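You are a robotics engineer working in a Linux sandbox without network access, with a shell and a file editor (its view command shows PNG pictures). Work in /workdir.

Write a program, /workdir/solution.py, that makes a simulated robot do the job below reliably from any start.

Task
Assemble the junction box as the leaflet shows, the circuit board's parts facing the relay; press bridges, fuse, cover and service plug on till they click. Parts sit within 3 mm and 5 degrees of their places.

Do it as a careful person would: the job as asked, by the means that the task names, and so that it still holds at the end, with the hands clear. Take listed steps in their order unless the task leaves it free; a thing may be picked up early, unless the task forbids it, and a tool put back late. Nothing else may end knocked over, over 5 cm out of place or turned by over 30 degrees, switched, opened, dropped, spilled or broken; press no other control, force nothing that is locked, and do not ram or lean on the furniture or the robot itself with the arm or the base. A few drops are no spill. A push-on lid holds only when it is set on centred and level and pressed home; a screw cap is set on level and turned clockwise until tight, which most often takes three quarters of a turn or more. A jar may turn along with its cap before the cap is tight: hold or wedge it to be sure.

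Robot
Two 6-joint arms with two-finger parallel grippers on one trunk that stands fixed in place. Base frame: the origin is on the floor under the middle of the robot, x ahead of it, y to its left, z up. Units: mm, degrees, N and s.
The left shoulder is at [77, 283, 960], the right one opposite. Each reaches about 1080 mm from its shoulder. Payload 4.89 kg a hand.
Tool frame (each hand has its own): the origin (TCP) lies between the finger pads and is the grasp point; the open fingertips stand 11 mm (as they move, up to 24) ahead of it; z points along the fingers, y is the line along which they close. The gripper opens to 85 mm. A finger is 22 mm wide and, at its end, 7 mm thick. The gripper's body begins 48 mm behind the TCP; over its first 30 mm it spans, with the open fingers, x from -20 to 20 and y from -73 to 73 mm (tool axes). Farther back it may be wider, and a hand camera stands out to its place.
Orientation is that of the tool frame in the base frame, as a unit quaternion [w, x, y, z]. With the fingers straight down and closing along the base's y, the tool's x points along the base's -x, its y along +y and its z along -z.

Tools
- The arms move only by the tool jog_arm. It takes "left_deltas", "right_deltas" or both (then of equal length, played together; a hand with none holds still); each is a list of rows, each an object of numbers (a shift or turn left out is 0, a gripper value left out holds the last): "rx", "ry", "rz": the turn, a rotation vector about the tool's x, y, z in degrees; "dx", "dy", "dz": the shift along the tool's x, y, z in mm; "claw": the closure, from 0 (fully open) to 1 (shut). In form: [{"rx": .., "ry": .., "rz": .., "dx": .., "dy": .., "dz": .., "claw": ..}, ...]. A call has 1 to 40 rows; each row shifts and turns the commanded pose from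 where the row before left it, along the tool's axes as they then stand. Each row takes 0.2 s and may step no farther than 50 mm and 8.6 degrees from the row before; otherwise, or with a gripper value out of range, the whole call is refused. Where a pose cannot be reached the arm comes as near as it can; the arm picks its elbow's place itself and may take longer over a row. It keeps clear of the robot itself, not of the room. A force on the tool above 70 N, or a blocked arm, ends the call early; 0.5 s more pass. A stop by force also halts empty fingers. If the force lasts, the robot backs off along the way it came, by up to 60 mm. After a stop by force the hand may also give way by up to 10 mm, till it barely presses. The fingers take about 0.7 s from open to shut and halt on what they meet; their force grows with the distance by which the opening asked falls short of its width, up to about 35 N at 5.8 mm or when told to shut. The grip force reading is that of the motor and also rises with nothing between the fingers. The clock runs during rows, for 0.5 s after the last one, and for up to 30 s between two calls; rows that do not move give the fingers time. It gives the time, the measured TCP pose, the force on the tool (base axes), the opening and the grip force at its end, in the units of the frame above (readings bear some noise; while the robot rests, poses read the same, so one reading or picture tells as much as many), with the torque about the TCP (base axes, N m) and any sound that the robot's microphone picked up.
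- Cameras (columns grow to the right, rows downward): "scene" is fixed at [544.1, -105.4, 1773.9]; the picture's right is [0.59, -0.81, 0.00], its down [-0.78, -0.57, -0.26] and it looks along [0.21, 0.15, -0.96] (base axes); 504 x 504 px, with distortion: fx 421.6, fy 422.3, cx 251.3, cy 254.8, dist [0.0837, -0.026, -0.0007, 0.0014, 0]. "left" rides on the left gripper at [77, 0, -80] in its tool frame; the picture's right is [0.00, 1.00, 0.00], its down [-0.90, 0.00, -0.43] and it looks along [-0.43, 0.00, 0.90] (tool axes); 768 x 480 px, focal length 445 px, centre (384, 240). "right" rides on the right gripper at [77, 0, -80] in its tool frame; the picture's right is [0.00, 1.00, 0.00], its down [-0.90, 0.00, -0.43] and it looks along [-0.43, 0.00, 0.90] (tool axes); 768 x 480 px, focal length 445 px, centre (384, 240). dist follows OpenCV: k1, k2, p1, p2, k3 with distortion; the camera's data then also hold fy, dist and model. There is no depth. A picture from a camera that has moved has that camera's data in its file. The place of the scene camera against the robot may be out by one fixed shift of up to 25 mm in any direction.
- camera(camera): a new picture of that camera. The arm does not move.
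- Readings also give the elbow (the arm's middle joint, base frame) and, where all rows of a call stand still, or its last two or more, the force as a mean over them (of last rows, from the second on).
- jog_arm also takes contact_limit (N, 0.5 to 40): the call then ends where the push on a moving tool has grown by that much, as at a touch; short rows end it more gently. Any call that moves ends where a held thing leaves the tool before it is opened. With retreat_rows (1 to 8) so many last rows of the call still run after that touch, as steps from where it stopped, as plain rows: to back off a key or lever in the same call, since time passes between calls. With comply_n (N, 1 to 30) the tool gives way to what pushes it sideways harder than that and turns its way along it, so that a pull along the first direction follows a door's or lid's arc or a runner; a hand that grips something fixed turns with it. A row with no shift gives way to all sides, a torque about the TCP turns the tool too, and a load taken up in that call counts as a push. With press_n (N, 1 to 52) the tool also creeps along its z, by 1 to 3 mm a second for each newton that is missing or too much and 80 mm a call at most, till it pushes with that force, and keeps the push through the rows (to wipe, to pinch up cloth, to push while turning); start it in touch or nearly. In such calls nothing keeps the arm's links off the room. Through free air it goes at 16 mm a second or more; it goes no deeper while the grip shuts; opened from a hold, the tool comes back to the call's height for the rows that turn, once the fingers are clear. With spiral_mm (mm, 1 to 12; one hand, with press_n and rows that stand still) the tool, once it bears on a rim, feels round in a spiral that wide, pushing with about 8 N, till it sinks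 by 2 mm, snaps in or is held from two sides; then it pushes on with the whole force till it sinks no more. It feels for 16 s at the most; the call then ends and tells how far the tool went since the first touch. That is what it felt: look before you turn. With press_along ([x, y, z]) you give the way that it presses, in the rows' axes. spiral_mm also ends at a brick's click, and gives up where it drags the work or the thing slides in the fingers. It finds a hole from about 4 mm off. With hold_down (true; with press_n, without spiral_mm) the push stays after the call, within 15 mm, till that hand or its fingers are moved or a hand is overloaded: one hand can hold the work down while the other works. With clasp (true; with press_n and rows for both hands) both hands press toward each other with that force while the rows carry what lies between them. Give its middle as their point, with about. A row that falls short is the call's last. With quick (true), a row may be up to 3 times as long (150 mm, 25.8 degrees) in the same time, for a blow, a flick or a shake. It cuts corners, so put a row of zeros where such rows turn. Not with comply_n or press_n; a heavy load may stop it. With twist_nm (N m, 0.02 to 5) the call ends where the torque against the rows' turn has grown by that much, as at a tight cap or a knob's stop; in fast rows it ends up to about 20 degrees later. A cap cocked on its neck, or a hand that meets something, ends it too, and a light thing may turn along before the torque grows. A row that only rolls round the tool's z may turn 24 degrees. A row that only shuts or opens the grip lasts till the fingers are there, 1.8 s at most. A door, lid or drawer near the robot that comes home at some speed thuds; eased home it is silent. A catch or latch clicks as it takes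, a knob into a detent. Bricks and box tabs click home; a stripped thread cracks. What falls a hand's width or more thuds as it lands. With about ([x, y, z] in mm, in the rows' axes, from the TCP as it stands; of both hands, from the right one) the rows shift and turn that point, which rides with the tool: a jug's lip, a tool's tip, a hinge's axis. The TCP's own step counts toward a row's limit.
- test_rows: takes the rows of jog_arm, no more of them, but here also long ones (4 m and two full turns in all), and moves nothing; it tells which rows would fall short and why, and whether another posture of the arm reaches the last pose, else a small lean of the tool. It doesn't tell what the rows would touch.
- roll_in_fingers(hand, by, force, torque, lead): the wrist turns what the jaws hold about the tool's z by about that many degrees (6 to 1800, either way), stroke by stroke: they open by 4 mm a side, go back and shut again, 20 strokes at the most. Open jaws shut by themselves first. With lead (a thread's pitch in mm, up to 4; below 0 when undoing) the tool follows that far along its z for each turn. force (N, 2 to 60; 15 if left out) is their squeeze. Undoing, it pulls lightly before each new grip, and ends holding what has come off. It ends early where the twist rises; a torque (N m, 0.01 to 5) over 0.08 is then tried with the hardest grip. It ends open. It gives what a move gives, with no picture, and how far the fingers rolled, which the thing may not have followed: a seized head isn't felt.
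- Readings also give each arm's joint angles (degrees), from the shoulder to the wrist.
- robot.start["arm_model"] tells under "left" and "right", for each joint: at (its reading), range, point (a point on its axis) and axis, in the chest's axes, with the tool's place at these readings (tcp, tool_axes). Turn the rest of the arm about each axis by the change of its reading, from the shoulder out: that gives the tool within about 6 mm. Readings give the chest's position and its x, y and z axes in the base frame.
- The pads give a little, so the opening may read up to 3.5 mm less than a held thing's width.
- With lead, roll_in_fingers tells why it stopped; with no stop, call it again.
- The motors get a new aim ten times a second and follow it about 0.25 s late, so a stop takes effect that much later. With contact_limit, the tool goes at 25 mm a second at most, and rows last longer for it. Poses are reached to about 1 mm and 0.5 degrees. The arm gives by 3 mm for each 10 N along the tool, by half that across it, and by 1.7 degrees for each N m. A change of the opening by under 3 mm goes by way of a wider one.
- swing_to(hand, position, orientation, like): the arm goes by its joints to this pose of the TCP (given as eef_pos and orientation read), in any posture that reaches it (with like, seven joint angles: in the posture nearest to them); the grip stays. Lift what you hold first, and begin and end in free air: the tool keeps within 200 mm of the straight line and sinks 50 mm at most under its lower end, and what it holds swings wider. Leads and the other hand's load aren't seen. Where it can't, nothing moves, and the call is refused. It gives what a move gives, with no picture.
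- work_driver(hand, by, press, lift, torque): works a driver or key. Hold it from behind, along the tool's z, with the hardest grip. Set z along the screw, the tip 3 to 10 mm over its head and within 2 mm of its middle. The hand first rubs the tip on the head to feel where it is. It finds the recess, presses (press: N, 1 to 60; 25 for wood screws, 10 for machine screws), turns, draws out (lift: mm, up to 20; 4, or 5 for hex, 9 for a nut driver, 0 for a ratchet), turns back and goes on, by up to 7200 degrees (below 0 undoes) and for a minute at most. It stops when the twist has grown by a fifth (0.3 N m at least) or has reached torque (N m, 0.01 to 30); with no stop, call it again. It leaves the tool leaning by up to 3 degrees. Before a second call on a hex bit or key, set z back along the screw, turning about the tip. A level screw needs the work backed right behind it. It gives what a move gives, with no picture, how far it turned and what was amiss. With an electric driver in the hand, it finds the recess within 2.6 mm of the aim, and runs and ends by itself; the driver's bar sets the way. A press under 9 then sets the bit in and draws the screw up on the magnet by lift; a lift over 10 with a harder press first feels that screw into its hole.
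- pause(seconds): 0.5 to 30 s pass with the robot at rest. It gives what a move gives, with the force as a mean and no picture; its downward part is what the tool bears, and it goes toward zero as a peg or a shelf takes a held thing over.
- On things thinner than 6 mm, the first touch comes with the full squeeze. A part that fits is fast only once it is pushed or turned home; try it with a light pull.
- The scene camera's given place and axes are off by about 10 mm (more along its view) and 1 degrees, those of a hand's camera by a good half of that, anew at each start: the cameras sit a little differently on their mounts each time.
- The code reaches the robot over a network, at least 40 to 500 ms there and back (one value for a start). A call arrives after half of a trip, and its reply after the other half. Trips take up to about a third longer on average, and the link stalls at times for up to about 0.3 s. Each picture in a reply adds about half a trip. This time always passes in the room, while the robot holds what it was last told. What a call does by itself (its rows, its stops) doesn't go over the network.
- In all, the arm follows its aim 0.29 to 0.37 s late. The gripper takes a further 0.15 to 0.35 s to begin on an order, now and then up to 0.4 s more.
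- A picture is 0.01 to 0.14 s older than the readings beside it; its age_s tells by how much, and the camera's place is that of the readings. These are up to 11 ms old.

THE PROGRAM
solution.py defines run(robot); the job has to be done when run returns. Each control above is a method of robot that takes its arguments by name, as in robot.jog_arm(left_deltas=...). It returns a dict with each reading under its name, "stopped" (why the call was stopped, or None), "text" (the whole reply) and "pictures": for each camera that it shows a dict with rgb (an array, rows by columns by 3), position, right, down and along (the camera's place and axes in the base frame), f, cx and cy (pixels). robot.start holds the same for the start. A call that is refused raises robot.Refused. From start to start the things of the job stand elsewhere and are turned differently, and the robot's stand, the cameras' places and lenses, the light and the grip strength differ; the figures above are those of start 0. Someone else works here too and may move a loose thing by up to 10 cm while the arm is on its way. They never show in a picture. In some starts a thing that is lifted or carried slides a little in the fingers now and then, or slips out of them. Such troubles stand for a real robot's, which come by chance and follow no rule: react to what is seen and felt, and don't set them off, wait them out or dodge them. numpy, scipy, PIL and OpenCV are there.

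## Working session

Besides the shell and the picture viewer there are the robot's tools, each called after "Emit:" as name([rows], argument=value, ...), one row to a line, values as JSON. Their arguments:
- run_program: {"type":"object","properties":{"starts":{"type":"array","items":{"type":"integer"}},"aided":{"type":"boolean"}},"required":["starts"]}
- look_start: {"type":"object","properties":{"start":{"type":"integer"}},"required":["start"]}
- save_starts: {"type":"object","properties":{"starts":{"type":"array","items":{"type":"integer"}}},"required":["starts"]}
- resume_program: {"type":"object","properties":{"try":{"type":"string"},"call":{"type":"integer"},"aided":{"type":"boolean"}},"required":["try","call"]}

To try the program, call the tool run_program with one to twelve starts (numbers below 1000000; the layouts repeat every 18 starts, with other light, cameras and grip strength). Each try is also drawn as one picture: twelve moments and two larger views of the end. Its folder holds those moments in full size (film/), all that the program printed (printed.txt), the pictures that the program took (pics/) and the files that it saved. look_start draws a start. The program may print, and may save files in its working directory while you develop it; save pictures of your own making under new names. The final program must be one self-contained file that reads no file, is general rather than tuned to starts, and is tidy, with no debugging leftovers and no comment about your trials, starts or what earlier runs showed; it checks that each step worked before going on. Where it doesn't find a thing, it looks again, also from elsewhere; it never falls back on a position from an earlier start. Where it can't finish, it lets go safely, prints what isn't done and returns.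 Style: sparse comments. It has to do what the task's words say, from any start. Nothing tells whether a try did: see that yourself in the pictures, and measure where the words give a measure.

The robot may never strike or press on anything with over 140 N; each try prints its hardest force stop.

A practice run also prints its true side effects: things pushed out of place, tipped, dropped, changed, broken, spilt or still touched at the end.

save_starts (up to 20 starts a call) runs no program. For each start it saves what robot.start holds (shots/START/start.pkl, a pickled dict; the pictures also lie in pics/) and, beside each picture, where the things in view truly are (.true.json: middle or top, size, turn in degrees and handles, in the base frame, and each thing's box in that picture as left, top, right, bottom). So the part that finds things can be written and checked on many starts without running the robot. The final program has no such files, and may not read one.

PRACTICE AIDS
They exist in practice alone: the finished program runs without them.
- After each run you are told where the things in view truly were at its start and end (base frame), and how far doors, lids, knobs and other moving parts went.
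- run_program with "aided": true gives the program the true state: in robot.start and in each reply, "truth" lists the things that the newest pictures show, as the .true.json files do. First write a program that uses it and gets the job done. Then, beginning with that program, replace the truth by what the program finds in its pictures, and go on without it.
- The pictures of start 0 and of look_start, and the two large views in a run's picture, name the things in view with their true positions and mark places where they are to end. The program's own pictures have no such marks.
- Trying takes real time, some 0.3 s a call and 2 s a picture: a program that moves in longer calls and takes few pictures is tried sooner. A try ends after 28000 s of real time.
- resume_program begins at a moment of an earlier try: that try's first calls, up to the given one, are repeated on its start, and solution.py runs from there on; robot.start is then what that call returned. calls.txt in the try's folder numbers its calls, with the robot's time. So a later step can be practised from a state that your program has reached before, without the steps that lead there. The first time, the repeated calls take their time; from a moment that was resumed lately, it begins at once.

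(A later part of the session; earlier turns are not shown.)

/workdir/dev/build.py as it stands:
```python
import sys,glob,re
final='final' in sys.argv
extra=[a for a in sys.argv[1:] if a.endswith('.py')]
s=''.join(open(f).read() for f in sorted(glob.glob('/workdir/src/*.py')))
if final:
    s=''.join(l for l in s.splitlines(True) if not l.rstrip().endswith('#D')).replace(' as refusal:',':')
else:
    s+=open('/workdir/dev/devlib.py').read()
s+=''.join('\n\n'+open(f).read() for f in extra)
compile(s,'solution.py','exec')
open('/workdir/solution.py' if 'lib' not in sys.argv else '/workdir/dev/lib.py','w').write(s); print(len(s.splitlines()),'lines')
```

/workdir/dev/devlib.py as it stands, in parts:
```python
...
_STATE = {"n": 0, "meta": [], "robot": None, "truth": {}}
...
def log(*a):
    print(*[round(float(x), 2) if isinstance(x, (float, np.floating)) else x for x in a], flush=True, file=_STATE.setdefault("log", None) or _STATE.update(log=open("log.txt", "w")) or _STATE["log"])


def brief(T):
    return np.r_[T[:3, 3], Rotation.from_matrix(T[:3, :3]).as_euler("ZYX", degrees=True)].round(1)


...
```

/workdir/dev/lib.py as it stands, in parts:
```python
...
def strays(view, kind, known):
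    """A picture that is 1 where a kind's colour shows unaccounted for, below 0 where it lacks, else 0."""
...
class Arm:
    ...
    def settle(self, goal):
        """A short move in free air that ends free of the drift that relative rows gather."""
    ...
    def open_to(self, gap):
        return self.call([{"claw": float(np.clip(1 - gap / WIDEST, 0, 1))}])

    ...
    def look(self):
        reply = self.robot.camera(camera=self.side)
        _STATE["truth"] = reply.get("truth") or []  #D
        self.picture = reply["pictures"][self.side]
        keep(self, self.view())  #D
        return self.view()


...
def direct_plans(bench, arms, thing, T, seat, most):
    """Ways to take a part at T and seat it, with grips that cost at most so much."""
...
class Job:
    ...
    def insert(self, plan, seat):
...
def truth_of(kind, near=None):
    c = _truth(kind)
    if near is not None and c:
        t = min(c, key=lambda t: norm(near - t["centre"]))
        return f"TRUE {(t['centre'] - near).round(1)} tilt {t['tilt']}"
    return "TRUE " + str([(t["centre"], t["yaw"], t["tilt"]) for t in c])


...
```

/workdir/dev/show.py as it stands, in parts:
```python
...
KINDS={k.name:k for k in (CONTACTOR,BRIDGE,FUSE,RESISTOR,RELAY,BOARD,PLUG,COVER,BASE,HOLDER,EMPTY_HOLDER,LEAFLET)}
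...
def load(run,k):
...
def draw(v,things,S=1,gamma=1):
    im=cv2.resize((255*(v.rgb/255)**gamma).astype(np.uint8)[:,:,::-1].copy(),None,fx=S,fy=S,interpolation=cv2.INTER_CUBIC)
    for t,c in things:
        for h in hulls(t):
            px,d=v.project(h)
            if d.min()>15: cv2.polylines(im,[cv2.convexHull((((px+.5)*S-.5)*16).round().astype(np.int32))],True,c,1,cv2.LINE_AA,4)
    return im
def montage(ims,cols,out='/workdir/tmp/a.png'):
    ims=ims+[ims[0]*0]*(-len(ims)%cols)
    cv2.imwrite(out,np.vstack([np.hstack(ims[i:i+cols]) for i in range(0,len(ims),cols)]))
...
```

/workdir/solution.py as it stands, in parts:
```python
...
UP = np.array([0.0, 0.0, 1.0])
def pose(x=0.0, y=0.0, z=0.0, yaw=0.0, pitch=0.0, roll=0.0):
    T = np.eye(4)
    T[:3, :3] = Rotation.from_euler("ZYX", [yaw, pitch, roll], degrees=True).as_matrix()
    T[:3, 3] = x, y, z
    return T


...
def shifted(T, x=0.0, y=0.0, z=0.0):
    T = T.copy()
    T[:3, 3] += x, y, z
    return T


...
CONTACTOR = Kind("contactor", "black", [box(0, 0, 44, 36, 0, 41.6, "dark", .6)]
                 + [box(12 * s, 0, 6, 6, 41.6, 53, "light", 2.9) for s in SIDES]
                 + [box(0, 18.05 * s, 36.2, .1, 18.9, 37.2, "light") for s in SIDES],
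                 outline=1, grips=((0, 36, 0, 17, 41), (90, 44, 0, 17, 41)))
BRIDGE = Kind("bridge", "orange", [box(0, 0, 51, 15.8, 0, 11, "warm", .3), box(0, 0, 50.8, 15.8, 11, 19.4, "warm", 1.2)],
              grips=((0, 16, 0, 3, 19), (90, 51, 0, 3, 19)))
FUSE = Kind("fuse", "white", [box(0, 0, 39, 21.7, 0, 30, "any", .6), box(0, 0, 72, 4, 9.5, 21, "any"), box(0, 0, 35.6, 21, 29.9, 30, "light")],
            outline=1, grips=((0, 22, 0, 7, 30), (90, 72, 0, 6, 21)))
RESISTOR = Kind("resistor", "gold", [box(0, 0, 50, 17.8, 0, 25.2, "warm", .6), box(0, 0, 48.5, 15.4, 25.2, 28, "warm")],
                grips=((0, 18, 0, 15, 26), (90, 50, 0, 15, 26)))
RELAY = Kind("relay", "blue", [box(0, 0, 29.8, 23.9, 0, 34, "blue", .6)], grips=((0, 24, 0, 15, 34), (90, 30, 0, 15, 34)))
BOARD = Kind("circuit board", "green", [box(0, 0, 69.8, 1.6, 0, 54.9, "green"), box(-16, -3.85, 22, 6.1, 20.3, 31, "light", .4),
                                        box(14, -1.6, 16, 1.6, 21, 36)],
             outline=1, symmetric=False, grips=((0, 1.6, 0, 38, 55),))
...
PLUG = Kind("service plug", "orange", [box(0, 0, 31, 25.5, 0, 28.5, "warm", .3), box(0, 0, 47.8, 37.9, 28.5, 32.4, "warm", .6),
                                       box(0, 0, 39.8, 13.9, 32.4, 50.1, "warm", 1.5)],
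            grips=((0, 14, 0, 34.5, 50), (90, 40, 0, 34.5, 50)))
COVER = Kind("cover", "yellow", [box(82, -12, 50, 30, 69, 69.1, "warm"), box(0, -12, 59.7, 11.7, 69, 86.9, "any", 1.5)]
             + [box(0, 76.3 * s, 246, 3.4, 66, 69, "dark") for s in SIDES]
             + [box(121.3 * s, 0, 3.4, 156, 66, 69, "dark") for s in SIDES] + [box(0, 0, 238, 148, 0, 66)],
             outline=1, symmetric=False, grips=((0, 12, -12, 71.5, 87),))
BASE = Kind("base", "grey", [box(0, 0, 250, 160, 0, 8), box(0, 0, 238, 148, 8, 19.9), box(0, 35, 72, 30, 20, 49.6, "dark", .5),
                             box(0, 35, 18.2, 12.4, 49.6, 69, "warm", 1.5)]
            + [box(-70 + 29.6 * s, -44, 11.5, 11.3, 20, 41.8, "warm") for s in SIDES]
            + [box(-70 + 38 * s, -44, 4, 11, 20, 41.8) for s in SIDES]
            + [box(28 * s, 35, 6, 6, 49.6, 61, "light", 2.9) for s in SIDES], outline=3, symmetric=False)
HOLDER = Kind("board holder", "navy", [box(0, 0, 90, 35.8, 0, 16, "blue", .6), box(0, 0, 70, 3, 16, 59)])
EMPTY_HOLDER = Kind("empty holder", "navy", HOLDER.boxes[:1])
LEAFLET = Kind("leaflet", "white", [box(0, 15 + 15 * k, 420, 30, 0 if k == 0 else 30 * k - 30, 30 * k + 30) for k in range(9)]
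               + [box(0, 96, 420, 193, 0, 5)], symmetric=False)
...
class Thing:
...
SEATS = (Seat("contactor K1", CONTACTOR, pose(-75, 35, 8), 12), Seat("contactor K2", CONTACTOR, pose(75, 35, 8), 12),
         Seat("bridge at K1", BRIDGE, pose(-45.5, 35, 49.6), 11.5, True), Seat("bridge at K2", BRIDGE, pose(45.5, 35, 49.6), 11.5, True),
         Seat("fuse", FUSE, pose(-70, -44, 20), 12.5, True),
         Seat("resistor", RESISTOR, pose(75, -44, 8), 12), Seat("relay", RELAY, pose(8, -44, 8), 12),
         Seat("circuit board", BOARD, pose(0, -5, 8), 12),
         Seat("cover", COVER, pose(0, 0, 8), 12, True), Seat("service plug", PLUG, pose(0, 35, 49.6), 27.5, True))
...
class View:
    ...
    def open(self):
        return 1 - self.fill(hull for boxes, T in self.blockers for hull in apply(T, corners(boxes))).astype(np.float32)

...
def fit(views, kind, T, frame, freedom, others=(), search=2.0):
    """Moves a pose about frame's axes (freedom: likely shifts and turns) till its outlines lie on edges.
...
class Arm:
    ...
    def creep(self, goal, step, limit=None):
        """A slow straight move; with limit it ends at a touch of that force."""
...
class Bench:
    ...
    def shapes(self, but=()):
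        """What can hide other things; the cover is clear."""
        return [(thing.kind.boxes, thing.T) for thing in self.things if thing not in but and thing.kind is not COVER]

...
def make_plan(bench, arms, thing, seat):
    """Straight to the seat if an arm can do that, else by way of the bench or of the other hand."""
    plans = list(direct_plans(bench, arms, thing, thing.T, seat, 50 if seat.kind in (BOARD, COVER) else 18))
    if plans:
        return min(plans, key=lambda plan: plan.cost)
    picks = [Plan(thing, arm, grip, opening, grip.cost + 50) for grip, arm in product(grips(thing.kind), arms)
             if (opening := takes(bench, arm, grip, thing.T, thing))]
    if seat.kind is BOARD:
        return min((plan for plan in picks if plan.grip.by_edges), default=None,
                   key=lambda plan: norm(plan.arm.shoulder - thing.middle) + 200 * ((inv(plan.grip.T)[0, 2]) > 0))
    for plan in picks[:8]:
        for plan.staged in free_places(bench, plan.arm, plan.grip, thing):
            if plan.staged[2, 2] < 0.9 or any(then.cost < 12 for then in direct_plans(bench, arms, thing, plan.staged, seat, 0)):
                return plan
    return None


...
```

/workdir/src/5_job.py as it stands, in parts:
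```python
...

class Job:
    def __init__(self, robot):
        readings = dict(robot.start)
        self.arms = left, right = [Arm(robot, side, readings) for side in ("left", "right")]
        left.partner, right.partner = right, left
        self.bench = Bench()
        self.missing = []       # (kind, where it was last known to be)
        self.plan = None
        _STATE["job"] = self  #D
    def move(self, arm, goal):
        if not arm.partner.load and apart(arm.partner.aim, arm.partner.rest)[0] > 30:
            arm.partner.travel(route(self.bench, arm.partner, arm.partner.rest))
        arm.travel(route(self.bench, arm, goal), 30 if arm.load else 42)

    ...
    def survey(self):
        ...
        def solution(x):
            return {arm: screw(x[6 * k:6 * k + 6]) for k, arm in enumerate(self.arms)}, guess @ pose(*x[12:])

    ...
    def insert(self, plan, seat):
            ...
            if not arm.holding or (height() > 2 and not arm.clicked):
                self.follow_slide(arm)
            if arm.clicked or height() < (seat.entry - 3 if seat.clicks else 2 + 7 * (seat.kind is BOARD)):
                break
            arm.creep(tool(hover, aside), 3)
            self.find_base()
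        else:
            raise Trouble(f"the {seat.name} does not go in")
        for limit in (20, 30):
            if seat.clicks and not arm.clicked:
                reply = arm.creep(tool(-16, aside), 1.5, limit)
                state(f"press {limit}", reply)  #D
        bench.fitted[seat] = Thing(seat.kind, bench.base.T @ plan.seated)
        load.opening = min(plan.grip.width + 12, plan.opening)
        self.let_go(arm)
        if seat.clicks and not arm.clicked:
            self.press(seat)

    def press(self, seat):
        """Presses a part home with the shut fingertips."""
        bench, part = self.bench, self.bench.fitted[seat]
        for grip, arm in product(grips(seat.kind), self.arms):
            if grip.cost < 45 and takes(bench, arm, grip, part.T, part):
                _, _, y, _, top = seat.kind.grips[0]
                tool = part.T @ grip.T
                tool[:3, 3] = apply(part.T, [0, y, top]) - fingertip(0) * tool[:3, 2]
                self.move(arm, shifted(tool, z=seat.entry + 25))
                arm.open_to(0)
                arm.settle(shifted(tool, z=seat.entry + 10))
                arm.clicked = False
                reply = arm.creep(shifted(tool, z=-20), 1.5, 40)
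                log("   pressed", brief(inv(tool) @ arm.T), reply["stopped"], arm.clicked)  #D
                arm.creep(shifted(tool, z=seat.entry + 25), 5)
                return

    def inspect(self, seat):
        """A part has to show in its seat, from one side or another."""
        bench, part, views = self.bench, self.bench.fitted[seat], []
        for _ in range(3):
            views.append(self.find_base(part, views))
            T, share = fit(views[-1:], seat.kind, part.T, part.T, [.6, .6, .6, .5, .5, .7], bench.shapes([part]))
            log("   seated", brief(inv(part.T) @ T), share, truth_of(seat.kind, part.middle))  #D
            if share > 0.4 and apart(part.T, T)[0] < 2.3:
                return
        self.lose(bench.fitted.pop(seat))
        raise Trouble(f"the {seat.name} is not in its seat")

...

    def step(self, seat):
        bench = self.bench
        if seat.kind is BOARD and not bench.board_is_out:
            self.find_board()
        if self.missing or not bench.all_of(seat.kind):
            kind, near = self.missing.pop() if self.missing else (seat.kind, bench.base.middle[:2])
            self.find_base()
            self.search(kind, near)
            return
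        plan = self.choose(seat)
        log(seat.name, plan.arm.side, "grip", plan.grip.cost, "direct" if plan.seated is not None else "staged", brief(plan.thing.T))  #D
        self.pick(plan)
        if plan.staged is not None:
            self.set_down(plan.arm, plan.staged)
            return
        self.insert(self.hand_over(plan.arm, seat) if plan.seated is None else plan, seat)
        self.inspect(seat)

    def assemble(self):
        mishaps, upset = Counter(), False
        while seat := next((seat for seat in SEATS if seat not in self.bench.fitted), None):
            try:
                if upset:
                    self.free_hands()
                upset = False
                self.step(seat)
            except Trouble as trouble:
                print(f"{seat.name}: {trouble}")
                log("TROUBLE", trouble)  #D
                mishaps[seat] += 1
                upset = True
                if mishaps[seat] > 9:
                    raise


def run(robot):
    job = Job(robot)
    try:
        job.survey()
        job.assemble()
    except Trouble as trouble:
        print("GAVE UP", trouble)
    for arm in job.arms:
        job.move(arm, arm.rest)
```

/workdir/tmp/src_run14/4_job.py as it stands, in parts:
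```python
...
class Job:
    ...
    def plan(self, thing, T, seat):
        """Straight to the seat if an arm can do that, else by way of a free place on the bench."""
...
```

```bash
cd /workdir
cat >> dev/devlib.py <<'EOF'


_KINDS = {k.name: k for k in (CONTACTOR, BRIDGE, FUSE, RESISTOR, RELAY, BOARD, PLUG, COVER, BASE, HOLDER, EMPTY_HOLDER, LEAFLET)}


def checkpoint(job, name):
    b = job.bench
    pack = lambda t: (t.kind.name, t.T, t.score, t.blur)
    if any(a.load for a in job.arms):
        return
    _STATE.setdefault("checks", []).append(dict(
        name=name, clock=job.arms[0].readings["clock"], looks=len(_STATE["meta"]), floor=b.floor, base=pack(b.base), loose=[pack(t) for t in b.loose],
        fitted={s.name: pack(t) for s, t in b.fitted.items()}, out=b.board_is_out, missing=[(k.name, p) for k, p in job.missing],
        arms=[(a.mount, a.camera, a.aim) for a in job.arms], readings={k: v for k, v in job.arms[0].readings.items() if k not in ("pictures", "truth")},
        start={k: v for k, v in _STATE.setdefault("start", job.arms[0].robot.start).items() if k in ("arm_model", "chest position")}))
    _pk.dump(_STATE["checks"], open("checks.pkl", "wb"))


def restore(robot, path, k):
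    c = _pk.load(open(path, "rb"))[k]
    pictures = _pk.load(open("/workdir/shots/0/start.pkl", "rb"))["pictures"]
    start = {**c["readings"], **robot.start, **c["start"], "pictures": pictures}

    class Proxy:
        def __getattr__(self, name):
            return start if name == "start" else getattr(robot, name)
    job = Job(Proxy())
    b = job.bench
    unpack = lambda t: Thing(_KINDS[t[0]], *t[1:])
    b.floor, b.base, b.loose, b.board_is_out = c["floor"], unpack(c["base"]), [unpack(t) for t in c["loose"]], c["out"]
    b.fitted = {s: unpack(c["fitted"][s.name]) for s in SEATS if s.name in c["fitted"]}
    job.missing = [(_KINDS[n], p) for n, p in c["missing"]]
    for a, (a.mount, a.camera, a.aim) in zip(job.arms, c["arms"]):
        pass
    return job
EOF
cat > dev/resume.py <<'EOF'
"""resume.py RUN.start [k [experiment.py]]: lists checkpoints, or builds solution.py to go on from checkpoint k"""
import sys,glob,pickle,subprocess
r,_,st=sys.argv[1].partition('.'); d=glob.glob(f"/workdir/runs/{int(r):03d}_start{st or '*'}")[0]
C=pickle.load(open(d+'/checks.pkl','rb')); calls=[(int(l.split()[0]),float(l.split()[1]),l.split()[3]) for l in open(d+'/calls.txt') if l[0].isdigit()]
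def call(c):
    k=min((abs(t-c['clock']),n) for n,t,w in calls if w!='camera')[1]
    return k
if len(sys.argv)<3:
    for k,c in enumerate(C): print(k,c['name'],'clock',c['clock'],'call',call(c),'looks',c['looks'])
else:
    k=int(sys.argv[2]); body=open(sys.argv[3]).read() if len(sys.argv)>3 else 'def experiment(job):\n    job.finish()\n'
    open('/workdir/tmp/_resume.py','w').write(body+f'\n\ndef run(robot):\n    experiment(restore(robot, {d+"/checks.pkl"!r}, {k}))\n')
    subprocess.run(['python3','/workdir/dev/build.py','/workdir/tmp/_resume.py'])
    print(d.split('/')[-1],C[k]['name'],'call',call(C[k]))
EOF
python3 - <<'EOF'
import re
p='/workdir/src/5_job.py'; s=open(p).read()
s=s.replace('''    def step(self, seat):
        bench = self.bench
''','''    def step(self, seat):
        bench = self.bench
        checkpoint(self, seat.name)  #D
''')
s=s.replace('''        for limit in (20, 30):
            if seat.clicks and not arm.clicked:''','''        if seat.kind is BOARD:
            self.prop_up(arm, bench.base.T @ plan.seated)
        for limit in (20, 30):
            if seat.clicks and not arm.clicked:''')
s=s.replace('''    def press(self, seat):''','''    def prop_up(self, arm, seated):
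        """The board could tip far in its wide slot, so it is stood against one wall and leans on that a little."""
        foot = seated @ pose(*(inv(seated) @ arm.T @ arm.load.T)[:3, 3])
        arm.creep(foot @ pose(0, 0.3, 2.5, roll=BOARD_LEAN) @ inv(arm.load.T), 1)
        log("   leaned", brief(inv(seated) @ arm.T @ arm.load.T), arm.force)  #D
        reply = arm.creep(foot @ pose(0, -3.5, 2.5, roll=BOARD_LEAN) @ inv(arm.load.T), 0.2, 1.5)
        log("   at wall", brief(inv(seated) @ arm.T @ arm.load.T), arm.force, reply["stopped"])  #D
        reply = arm.creep(shifted(arm.aim, z=-6), 0.5, 2.5)
        log("   on floor", brief(inv(seated) @ arm.T @ arm.load.T), arm.force, reply["stopped"])  #D

    def press(self, seat):''')
s=s.replace('''def run(robot):
    job = Job(robot)
    try:
        job.survey()
        job.assemble()
    except Trouble as trouble:
        print("GAVE UP", trouble)
    for arm in job.arms:
        job.move(arm, arm.rest)
''','''    def finish(self):
        try:
            self.assemble()
        except Trouble as trouble:
            print("GAVE UP", trouble)
        for arm in self.arms:
            self.move(arm, arm.rest)


def run(robot):
    job = Job(robot)
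    job.survey()
    job.finish()
''').replace("raise\n\n\n    def finish","raise\n\n    def finish")
s=s.replace("class Job:","BOARD_LEAN = 2.5\n\n\nclass Job:")
s=s.replace('''T, share = fit(views[-1:], seat.kind, part.T, part.T, [.6, .6, .6, .5, .5, .7], bench.shapes([part]))''',
'''T, share = fit(views[-1:], seat.kind, part.T, part.T, [.6, .6, .6, 4 if seat.kind is BOARD else .5, .5, .7], bench.shapes([part]))''')
s=s.replace("if mishaps[seat] > 9:","if mishaps[seat] > 3:")
open(p,'w').write(s)
EOF
python3 dev/build.py
```

```text
1889 lines
```

Emit:
run_program(starts=[6,14], aided=true)

```text
start 6: the program ran to its end; ended at 667 s after 280 calls; force stops 0; side effects: none; picture: runs/016_start6/film.png
truly, at the start (base frame, mm): junction box base middle [700.0, 109.0, 775.0], turned 175.0 degrees; black contactor middle [495.0, 113.0, 766.0], turned -174.0 degrees; black contactor middle [633.0, -124.0, 766.0], turned 5.0 degrees; blue relay middle [553.0, -14.0, 757.0], turned -158.0 degrees; gold resistor middle [541.0, -183.0, 754.0], turned -88.0 degrees; green circuit board middle [789.0, 265.0, 771.0], turned -88.0 degrees; white fuse middle [762.0, -79.0, 755.0], turned -43.0 degrees; copper bridge middle [566.0, -71.0, 749.0], turned -4.0 degrees; copper bridge middle [730.0, -197.0, 749.0], turned 118.0 degrees; clear cover middle [625.0, 389.0, 783.0], turned 59.0 degrees; orange service plug middle [802.0, 484.0, 765.0], turned -107.0 degrees; board holder middle [794.0, 266.0, 748.0], turned -88.0 degrees
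truly, at the end (base frame, mm): junction box base middle [700.0, 109.0, 775.0], turned 174.0 degrees; black contactor middle [772.0, 67.0, 774.0], turned 175.0 degrees; black contactor middle [622.0, 81.0, 774.0], turned -6.0 degrees; blue relay middle [697.0, 153.0, 765.0], turned 174.0 degrees; gold resistor middle [630.0, 160.0, 762.0], turned -5.0 degrees; green circuit board middle [701.0, 119.0, 775.0], turned 174.0 degrees; white fuse middle [774.0, 146.0, 775.0], turned -5.0 degrees; copper bridge middle [742.0, 70.0, 800.0], turned -6.0 degrees; copper bridge middle [652.0, 79.0, 800.0], turned 174.0 degrees; clear cover middle [700.0, 109.0, 792.0], turned 174.0 degrees; orange service plug middle [697.0, 74.0, 815.0], turned 175.0 degrees
contactor K2: the contactor is not where it was

start 14: the program ran to its end; ended at 704 s after 310 calls; force stops 0; side effects: none; picture: runs/016_start14/film.png
truly, at the start (base frame, mm): junction box base middle [824.0, 112.0, 775.0], turned -98.0 degrees; black contactor middle [973.0, -32.0, 766.0], turned 170.0 degrees; black contactor middle [966.0, -115.0, 766.0], turned 98.0 degrees; blue relay middle [914.0, -186.0, 757.0], turned 63.0 degrees; gold resistor middle [747.0, -189.0, 754.0], turned -61.0 degrees; green circuit board middle [978.0, 378.0, 771.0], turned -75.0 degrees; white fuse middle [632.0, 80.0, 755.0], turned -99.0 degrees; copper bridge middle [783.0, -318.0, 749.0], turned -40.0 degrees; copper bridge middle [864.0, -93.0, 749.0], turned -104.0 degrees; clear cover middle [834.0, 415.0, 783.0], turned -88.0 degrees; orange service plug middle [673.0, 417.0, 765.0], turned -106.0 degrees
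truly, at the end (base frame, mm): junction box base middle [825.0, 113.0, 775.0], turned -98.0 degrees; black contactor middle [870.0, 182.0, 774.0], turned -98.0 degrees; black contactor middle [850.0, 34.0, 774.0], turned 82.0 degrees; blue relay middle [780.0, 111.0, 765.0], turned 82.0 degrees; gold resistor middle [772.0, 45.0, 762.0], turned -98.0 degrees; green circuit board middle [814.0, 115.0, 775.0], turned -98.0 degrees; white fuse middle [791.0, 188.0, 775.0], turned -98.0 degrees; copper bridge middle [854.0, 63.0, 800.0], turned 82.0 degrees; copper bridge middle [866.0, 153.0, 800.0], turned -98.0 degrees; clear cover middle [825.0, 113.0, 792.0], turned -98.0 degrees; orange service plug middle [860.0, 108.0, 815.0], turned -98.0 degrees
```

```bash
cd /workdir && for s in 6 14; do grep -A60 '^circuit board' runs/016_start$s/log.txt | grep -v '\[look' | grep -B0 -A8 ' down ' | head -9 | cut -c1-220; echo; done; python3 - <<'EOF'
import glob,pickle
for d in sorted(glob.glob('/workdir/runs/01[56]_start*')):
    meta=pickle.load(open(d+'/meta.pkl','rb')); out=[]
    for m in meta:
        tr=m['truth']; tr=tr['things'] if isinstance(tr,dict) else tr
        for t in tr:
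            if 'circuit' in t['name']:
                k=(tuple(t['centre']),t['tilt'])
                if not out or out[-1]!=k: out.append(k)
    print(d[-12:],out[:1],out[-3:])
EOF
grep -B12 -A6 TROUBLE runs/016_start6/log.txt | cut -c1-200; python3 dev/resume.py 16.6
```

```text
   down [ 0.2  0.5 -1.6  0.2  0.1  0.1] [-1.4  0.8  2.3] 1.9  None
   leaned [-0.4  0.7  1.2  0.2  0.1  2.6] [-0.8 -0.3 -1.4]
   at wall [-0.3 -0.4  1.4  0.1  0.1  2.7] [-0.1 -0.9 -0.7] stopped in row 9 (left hand): the force on the tool changed by as much as was asked; the commanded pose now lies on the row's line, as far along as the tool got
   on floor [-0.4 -0.  -1.6  0.2  0.2  2.6] [ 0.1 -0.2  1. ] stopped in row 10 (left hand): the force on the tool changed by as much as was asked; the commanded pose now lies on the row's line, as far along as the tool g
   base [0.1 0.4 0.  0.  0.  0. ] 3
   seated [-0.3  0.3 -0.  -0.3  0.   5.5] 0.72 TRUE [ 1.4  2.2 -0.8] tilt 3
cover left grip 0 direct [623.3 388.8 740.4  58.5   0.    0. ]
   measured [624.2 388.2 740.4  58.7   0.    0. ] share 0.92 moved [-0.  -1.1  0.   0.2  0.   0. ]
   measured [624.2 388.2 740.4  58.7   0.    0. ] share 0.92 moved [-0.  -1.1  0.   0.2  0.   0. ]

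   down [ 1.6 -0.3 -2.2  0.1 -0.3  0.2] [ 0.5 -2.4  0.8] 1.5  None
   leaned [ 1.1  0.3  1.1  0.1 -0.   2.7] [ 0.7 -0.1 -0.1]
   at wall [ 2.4 -0.1  0.9  0.1 -0.1  2.8] [ 1.  -0.6  0.5] stopped in row 8 (left hand): the force on the tool changed by as much as was asked; the commanded pose now lies on the row's line, as far along as the tool got
   on floor [ 1.4 -0.3 -2.2 -0.  -0.   2.4] [ 1.8 -0.5 -1.2] stopped in row 9 (left hand): the force on the tool changed by as much as was asked; the commanded pose now lies on the row's line, as far along as the tool go
   base [ 0.8  0.2  0.  -0.2  0.   0. ] 3
   seated [-0.4  0.5  0.1 -0.2 -0.  10.1] 0.68 TRUE [-3.2  0.9 -1. ] tilt 9
cover left grip 0 direct [834.8 414.5 740.6 -88.5   0.    0. ]
   measured [834.1 414.5 740.6 -87.8   0.    0. ] share 0.95 moved [ 0.  -0.7  0.   0.7  0.   0. ]
   measured [834.1 414.5 740.6 -87.8   0.    0. ] share 0.95 moved [ 0.  -0.7  0.   0.7  0.   0. ]

/015_start13 [((898.0, 333.0, 771.0), 3)] [((897.0, 333.0, 796.0), 3), ((742.0, 125.0, 810.0), 0), ((742.0, 126.0, 775.0), 0)]
s/015_start6 [((789.0, 265.0, 771.0), 3)] [((788.0, 266.0, 796.0), 3), ((701.0, 116.0, 810.0), 1), ((701.0, 120.0, 775.0), 9)]
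/016_start14 [((978.0, 378.0, 771.0), 3)] [((979.0, 378.0, 797.0), 4), ((819.0, 116.0, 810.0), 0), ((814.0, 115.0, 775.0), 9)]
s/016_start6 [((789.0, 265.0, 771.0), 3)] [((702.0, 119.0, 775.0), 3), ((701.0, 119.0, 775.0), 3), ((701.0, 119.0, 775.0), 4)]
   hold 0.0 0.87 [0.87] TRUE [ 0.5 -0.2 -0.4] tilt 0
   hover base [ 0.  -0.2  0.  -0.   0.   0. ] 2
   down [ 0.  -0.2  0.   0.2 -0.  -0.2] [-1.8  0.2  2.7] 36.0  None
      [look 24 at 175.2]
   base [ 0.2  0.2  0.  -0.1  0.   0. ] 5
   seated [ 0.3 -0.6 -0.3  0.2 -0.  -0.1] 0.97 TRUE [ 1.5  0.3 -0.9] tilt 0
contactor K2 right grip 0 direct [ 633.2 -125.1  740.4    4.7    0.     0. ]
      [look 25 at 184.4]
   measured [ 633.3 -125.1  740.4    4.4    0.     0. ] share 1.0 moved [0. 0. 0. 0. 0. 0.]
   measured [ 633.3 -125.1  740.4    4.4    0.     0. ] share 1.0 moved [0. 0. 0. 0. 0. 0.]
      [look 26 at 190.3]
   measured [ 633.3 -124.8  740.4    4.4    0.     0. ] share 0.0 moved [ 0.   0.3  0.  -0.   0.   0. ]
TROUBLE the contactor is not where it was
      [look 27 at 197.8]
   base [-0.5  0.3  0.   0.1  0.   0. ] 5
      [look 28 at 201.3]
      [look 29 at 207.8]
      [look 30 at 212.0]
   votes 1.11 [ 667.28 -215.1   752.36]
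0 contactor K1 clock 105.2 call 41 looks 19
1 contactor K2 clock 175.2 call 61 looks 25
2 contactor K2 clock 193.2 call 70 looks 27
3 contactor K2 clock 233.3 call 85 looks 34
4 bridge at K1 clock 283.3 call 105 looks 40
5 bridge at K2 clock 331.0 call 126 looks 46
6 fuse clock 380.1 call 147 looks 52
7 resistor clock 423.7 call 169 looks 59
8 relay clock 463.4 call 189 looks 65
9 circuit board clock 504.0 call 209 looks 71
10 cover clock 565.8 call 236 looks 79
11 service plug clock 616.3 call 257 looks 85
```

```bash
cd /workdir && cat > tmp/x_board.py <<'EOF'
def experiment(job):
    bench = job.bench
    seat = SEATS[7]
    part = bench.fitted[seat]
    plan = min(direct_plans(bench, job.arms, part, part.T, seat, 50), key=lambda p: p.cost)
    arm, grip = plan.arm, plan.grip
    def tilt():
        arm.look()
        return truth_of(BOARD, part.middle)
    def tool(y=0, z=0, roll=0):
        return part.T @ pose(0, y, z, roll=roll) @ grip.T
    def at():
        return brief(inv(part.T) @ arm.T @ inv(grip.T))
    job.move(arm, tool(0, 40))
    for k in range(14):
        arm.open_to(20)
        arm.settle(tool(0, 25))
        arm.creep(tool(), 4, 5)
        arm.open_to(0)
        arm.creep(tool(0.7 * (k % 3 - 1), 2), 1)
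        if k % 2 == 0:
            arm.creep(tool(0.3, 1.2, -1.5), 1)
            r = arm.creep(tool(-4, 1.2, -1.5), 0.25, 2.5)
            a = at(), arm.force
            arm.open_to(14)
            print("G", *a, at(), tilt(), end=" ")
        else:
            arm.open_to(5)
            t0 = tilt()[-7:]
            r = arm.creep(tool(9, 0), 0.7, 1.5)
            a = at(), arm.force, bool(r["stopped"]), arm.gap, tilt()[-7:]
            arm.creep(tool(-1, 0), 0.5)
            t1 = tilt()[-7:]
            arm.open_to(14)
            print("L", t0, *a, at(), t1, tilt(), end=" ")
        arm.creep(tool(0, 35), 5)
        t = tilt()[-7:]
        arm.robot.pause(seconds=30)
        print("| out", t, "later", tilt()[-7:])
EOF
python3 dev/resume.py 16.6 10 tmp/x_board.py; python3 dev/build.py lib; python3 dev/show.py 16.6 o 25 26
```

```text
1934 lines
016_start6 cover call 236
1889 lines
```

Emit:
resume_program(try="016_start6", call=236, aided=true)

```text
start 6: the program ran to its end; ended at 1276 s after 212 calls; force stops 0; side effects: none; picture: runs/017_start6/film.png
truly, at the start (base frame, mm): junction box base middle [700.0, 109.0, 775.0], turned 175.0 degrees; black contactor middle [495.0, 113.0, 766.0], turned -174.0 degrees; black contactor middle [633.0, -124.0, 766.0], turned 5.0 degrees; blue relay middle [553.0, -14.0, 757.0], turned -158.0 degrees; gold resistor middle [541.0, -183.0, 754.0], turned -88.0 degrees; green circuit board middle [789.0, 265.0, 771.0], turned -88.0 degrees; white fuse middle [762.0, -79.0, 755.0], turned -43.0 degrees; copper bridge middle [566.0, -71.0, 749.0], turned -4.0 degrees; copper bridge middle [730.0, -197.0, 749.0], turned 118.0 degrees; clear cover middle [625.0, 389.0, 783.0], turned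 59.0 degrees; orange service plug middle [802.0, 484.0, 765.0], turned -107.0 degrees; board holder middle [794.0, 266.0, 748.0], turned -88.0 degrees
truly, at the end (base frame, mm): junction box base middle [700.0, 109.0, 775.0], turned 174.0 degrees; black contactor middle [772.0, 66.0, 774.0], turned 175.0 degrees; black contactor middle [623.0, 81.0, 774.0], turned -6.0 degrees; blue relay middle [697.0, 153.0, 765.0], turned 174.0 degrees; gold resistor middle [630.0, 160.0, 762.0], turned -5.0 degrees; green circuit board middle [701.0, 118.0, 775.0], turned 174.0 degrees; white fuse middle [774.0, 146.0, 775.0], turned -5.0 degrees; copper bridge middle [742.0, 70.0, 800.0], turned -6.0 degrees; copper bridge middle [652.0, 78.0, 800.0], turned 174.0 degrees; clear cover middle [625.0, 389.0, 783.0], turned 59.0 degrees; orange service plug middle [802.0, 484.0, 765.0], turned -107.0 degrees; board holder middle [793.0, 266.0, 748.0], turned -88.0 degrees; leaflet middle [960.0, 177.0, 873.0], turned -90.0 degrees
G [ 0.  -1.1  1.2 -0.  -0.1 -1.3] [-0.2 -1.6  0. ] [ 0.  -1.1  1.2 -0.  -0.1 -1.3] TRUE [ 0.4  1.2 -0.8] tilt 1 | out  tilt 1 later  tilt 1
L  tilt 2 [-0.   8.   0.6 -0.   0.2  0.1] [0.4 0.3 0.6] False 5.2 tilt 10 [-0.1 -1.9  0.7 -0.   0.2  0.1]  tilt 1 TRUE [ 0.4  1.2 -0.8] tilt 1 | out  tilt 1 later  tilt 1
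G [-0.1 -1.3  0.9 -0.   0.1 -1.1] [ 0.7 -1.  -0.6] [ 0.1 -1.7  0.8 -0.  -0.1 -1.7] TRUE [ 0.4  1.2 -0.8] tilt 1 | out  tilt 1 later  tilt 1
L  tilt 2 [ 0.5  7.8  0.7 -0.  -0.2 -0.2] [0.  0.7 0.7] False 5.2 tilt 10 [ 0.  -1.8  0.5 -0.  -0.2 -0.2]  tilt 1 TRUE [ 0.4  1.2 -0.8] tilt 1 | out  tilt 1 later  tilt 1
G [-0.3 -1.4  0.8  0.1  0.2 -1.3] [-0.5 -2.   0.4] [-0.3 -1.4  0.8 -0.   0.2 -1.3] TRUE [ 0.4  1.2 -0.8] tilt 1 | out  tilt 1 later  tilt 1
L  tilt 2 [-0.1  7.5 -1.  -0.  -0.1 -0.3] [0.5 0.3 0.5] False 5.1 tilt 10 [ 0.6 -1.8 -0.7 -0.  -0.1 -0.2]  tilt 1 TRUE [ 0.4  1.2 -0.8] tilt 1 | out  tilt 1 later  tilt 1
G [-0.3 -1.6  0.8  0.1  0.2 -1.3] [ 0.8 -1.6 -0.2] [-0.2 -2.2  0.8  0.1  0.1 -1.8] TRUE [ 0.4  1.2 -0.8] tilt 1 | out  tilt 1 later  tilt 1
L  tilt 2 [0.4 8.2 0.7 0.1 0.  0.2] [ 0.8  1.9 -0.5] False 5.2 tilt 10 [ 0.3 -1.8  0.4  0.1  0.   0.2]  tilt 1 TRUE [ 0.4  1.2 -0.8] tilt 1 | out  tilt 1 later  tilt 1
G [-0.2 -1.3  0.9  0.1 -0.2 -1.1] [ 0.4 -1.4  0.1] [-0.2 -2.2  0.9  0.1  0.  -1.5] TRUE [ 1.4  1.2 -0.8] tilt 2 | out  tilt 2 later  tilt 2
L  tilt 2 [ 0.1  8.   0.1 -0.   0.  -0. ] [0.6 1.  0.2] False 5.2 tilt 10 [ 0.  -2.1  0.6 -0.   0.   0.1]  tilt 1 TRUE [ 1.4  1.2 -0.8] tilt 1 | out  tilt 1 later  tilt 1
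G [ 0.4 -1.2  0.9  0.1  0.2 -1.4] [-0.3 -1.2 -0.2] [ 0.4 -1.2  0.9  0.1  0.2 -1.4] TRUE [ 0.4  1.2 -0.8] tilt 1 | out  tilt 1 later  tilt 1
L  tilt 2 [ 0.   8.2 -0.7  0.1  0.   0.1] [ 0.4  0.6 -0.1] False 5.1 tilt 10 [-0.2 -1.5 -1.1 -0.   0.   0.2]  tilt 1 TRUE [ 0.4  1.2 -0.8] tilt 1 | out  tilt 1 later  tilt 1
G [-0.4 -1.1  1.4  0.1  0.3 -1. ] [-0.2 -0.7  0.2] [-0.3 -1.5  1.3  0.1  0.2 -1.6] TRUE [ 0.4  1.2 -0.8] tilt 2 | out  tilt 2 later  tilt 2
L  tilt 2 [ 0.3  8.2  0.4  0.1 -0.1 -0.1] [ 0.2  0.5 -0.2] False 5.2 tilt 10 [-0.1 -2.2  0.9 -0.   0.  -0. ]  tilt 1 TRUE [ 0.4  1.2 -0.8] tilt 1 | out  tilt 1 later  tilt 1
```

View /workdir/tmp/a.png

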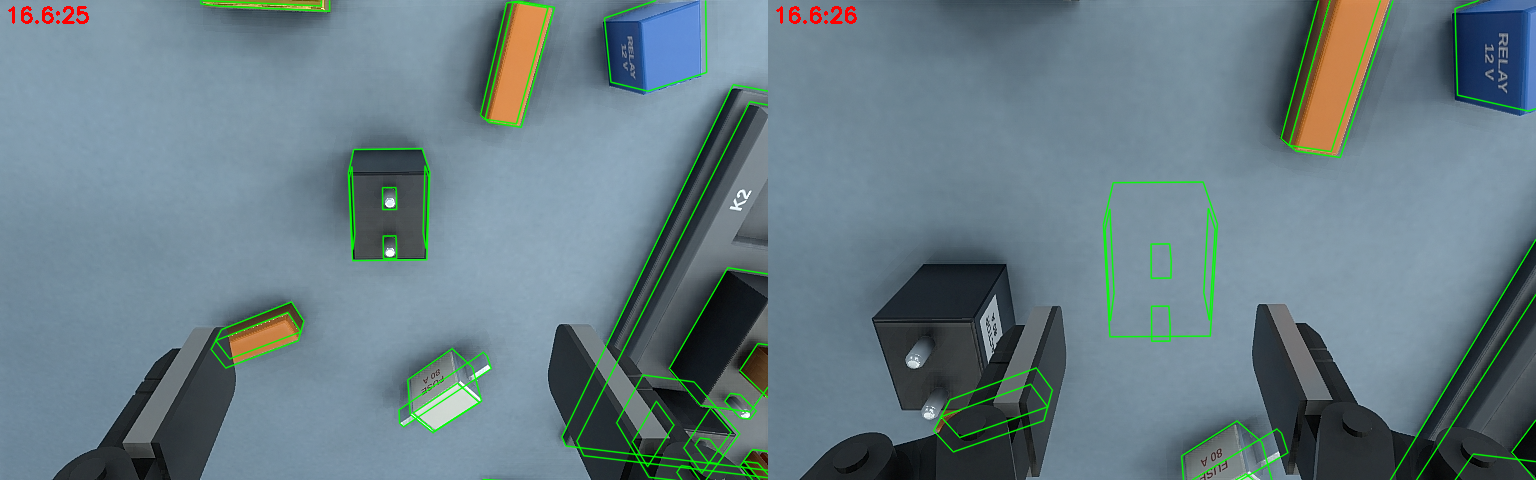

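```bash
cd /workdir
python3 - <<'EOF'
import re
p='/workdir/src/5_job.py'; s=open(p).read()
a=s.index('    def prop_up(');b=s.index('    def press(')
s=s[:a]+'''    def prop_up(self, arm, seated):
        """The board tips toward its parts as far as its wide slot lets it, so its foot is set against that wall."""
        foot = seated @ pose(z=(inv(seated) @ arm.T @ arm.load.T)[2, 3] + 1.7)
        arm.creep(foot @ pose(y=0.3, roll=-1.5) @ inv(arm.load.T), 1)
        reply = arm.creep(foot @ pose(y=-4, roll=-1.5) @ inv(arm.load.T), 0.25, 2.5)
        log("   at wall", brief(inv(seated) @ arm.T @ arm.load.T), arm.force, bool(reply["stopped"]))  #D

'''+s[b:]
s=s.replace("BOARD_LEAN = 2.5\n\n\n","")
open(p,'w').write(s)
EOF
sed -n 198,275p runs/015_start6/log.txt | grep -v '\[look' | cut -c1-200 | head -40; grep -A32 TROUBLE runs/016_start6/log.txt | grep -v '\[look'| cut -c1-200
```

```text
TROUBLE the circuit board is not in its seat
   base [ 0.3 -0.1  0.  -0.1  0.   0. ] 3
   votes 0.0 [530.19 -53.11 844.25]
   votes 2.04 [690.   120.   781.75]
   votes 0.0 [520.   -50.   844.25]
TROUBLE no circuit board was found
   base [-0.4  0.2  0.   0.   0.   0. ] 3
   votes 0.0 [529.16 -60.96 844.25]
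   votes 2.08 [690.   120.   781.75]
   votes 0.0 [520.   -50.   840.25]
TROUBLE no circuit board was found
   base [ 0.2 -0.4  0.  -0.   0.   0. ] 3
   votes 0.0 [529.57 -61.2  844.25]
   votes 1.54 [697.5  112.5  781.75]
   votes 0.04 [695.5  118.5  780.25]
TROUBLE no circuit board was found
   base [ 0.   0.1  0.  -0.   0.   0. ] 3
   votes 0.0 [529.42 -60.82 844.25]
   votes 1.51 [697.5  112.5  781.75]
TROUBLE the contactor is not where it was
   base [-0.5  0.3  0.   0.1  0.   0. ] 5
   votes 1.11 [ 667.28 -215.1   752.36]
   votes 0.73 [ 669.28 -209.1   744.36]
      maybe [ 680.9 -205.8  760. ] [-0.4 88.5 -3.7] share 0.7 cover 0.39 gap -3.0 score 0.5
      maybe [ 669.5 -206.4  759.7] [ 165.6  -88.3 -162.4] share 0.71 cover 0.39 gap -3.3 score 0.5
      maybe [ 675.9 -205.7  766.5] [-176.1   -0.2   -0.1] share 0.94 cover 0.39 gap -0.48 score 0.72
      maybe [ 675.9 -205.8  755.3] [  3.8  -0.3 179.7] share 0.85 cover 0.38 gap -11.65 score 0.46
      maybe [ 675.9 -205.7  766.5] [-176.1   -0.3   -0.1] share 0.94 cover 0.39 gap -0.5 score 0.72
      maybe [ 675.9 -205.8  755.3] [  3.9   0.4 179.7] share 0.83 cover 0.38 gap -11.68 score 0.45
      maybe [ 672.  -202.3  753.3] [  8.9 -18.1 -95.1] share 0.3 cover 0.36 gap -12.17 score 0.23
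      maybe [ 673.6 -213.8  755.5] [  6.5 -17.5  85.2] share 0.41 cover 0.36 gap -10.74 score 0.29
      maybe [ 676.2 -208.7  758.9] [ 4.3  0.9 89. ] share 0.48 cover 0.29 gap -0.31 score 0.39
      maybe [ 675.2 -197.4  759.1] [-176.1    0.8   90.2] share 0.5 cover 0.29 gap 0.33 score 0.4
      maybe [ 674.2 -203.1  750.8] [150.2 -81.2 123.5] share 0.4 cover 0.34 gap -14.85 score 0.27
      maybe [ 675.1 -214.5  751.8] [146.9 -82.  -53.4] share 0.39 cover 0.34 gap -14.56 score 0.27
   made out (array([ 675.87, -205.7 ,  766.49]), array([ 675.7, -205.7,  740. , -176.1,   -0.3,   -0.1]), np.float64(0.7242480719944532)) TRUE [([772.0, 67.0, 774.0], 175.0, 0), ([676.0, -205.0, 766.0
contactor K2 right grip 0 direct [ 675.9 -205.7  740.4 -176.1    0.     0. ]
   measured [ 675.6 -205.8  740.4 -176.     0.     0. ] share 0.99 moved [-0. -0.  0.  0.  0.  0.]
   measured [ 675.8 -205.7  740.4 -176.1    0.     0. ] share 0.93 moved [-0.2 -0.   0.   0.   0.   0. ]
   measured [ 675.8 -205.8  740.4 -176.     0.     0. ] share 0.86 moved [0.1 0.1 0.  0.1 0.  0. ]
   measured [ 675.8 -205.8  740.4 -176.     0.     0. ] share 0.89 moved [0. 0. 0. 0. 0. 0.]
   gap 36.0 force [0.7 0.7 0.4] off [-0.1 -0.1 -0.2 -0.1  0.2 -0. ]
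```

```bash
cd /workdir && python3 dev/build.py lib && cat > dev/t_stray.py <<'EOF'
import sys; sys.path.insert(0,'/workdir/dev')
from show import *
run,kind=sys.argv[1],KINDS[sys.argv[2]]; ims=[]
for k in sys.argv[3:]:
    v=load(run,int(k)); s=strays(v,kind,v.things)
    im=draw(v,[],1,.8); im[s>0]=(255,0,255); im[s==0]//=2
    ims.append(cv2.resize(im,None,fx=.66,fy=.66))
montage(ims,3)
EOF
python3 dev/t_stray.py 15.6 'circuit board' 73 74 75 84 85 86
```

```text
1883 lines
```

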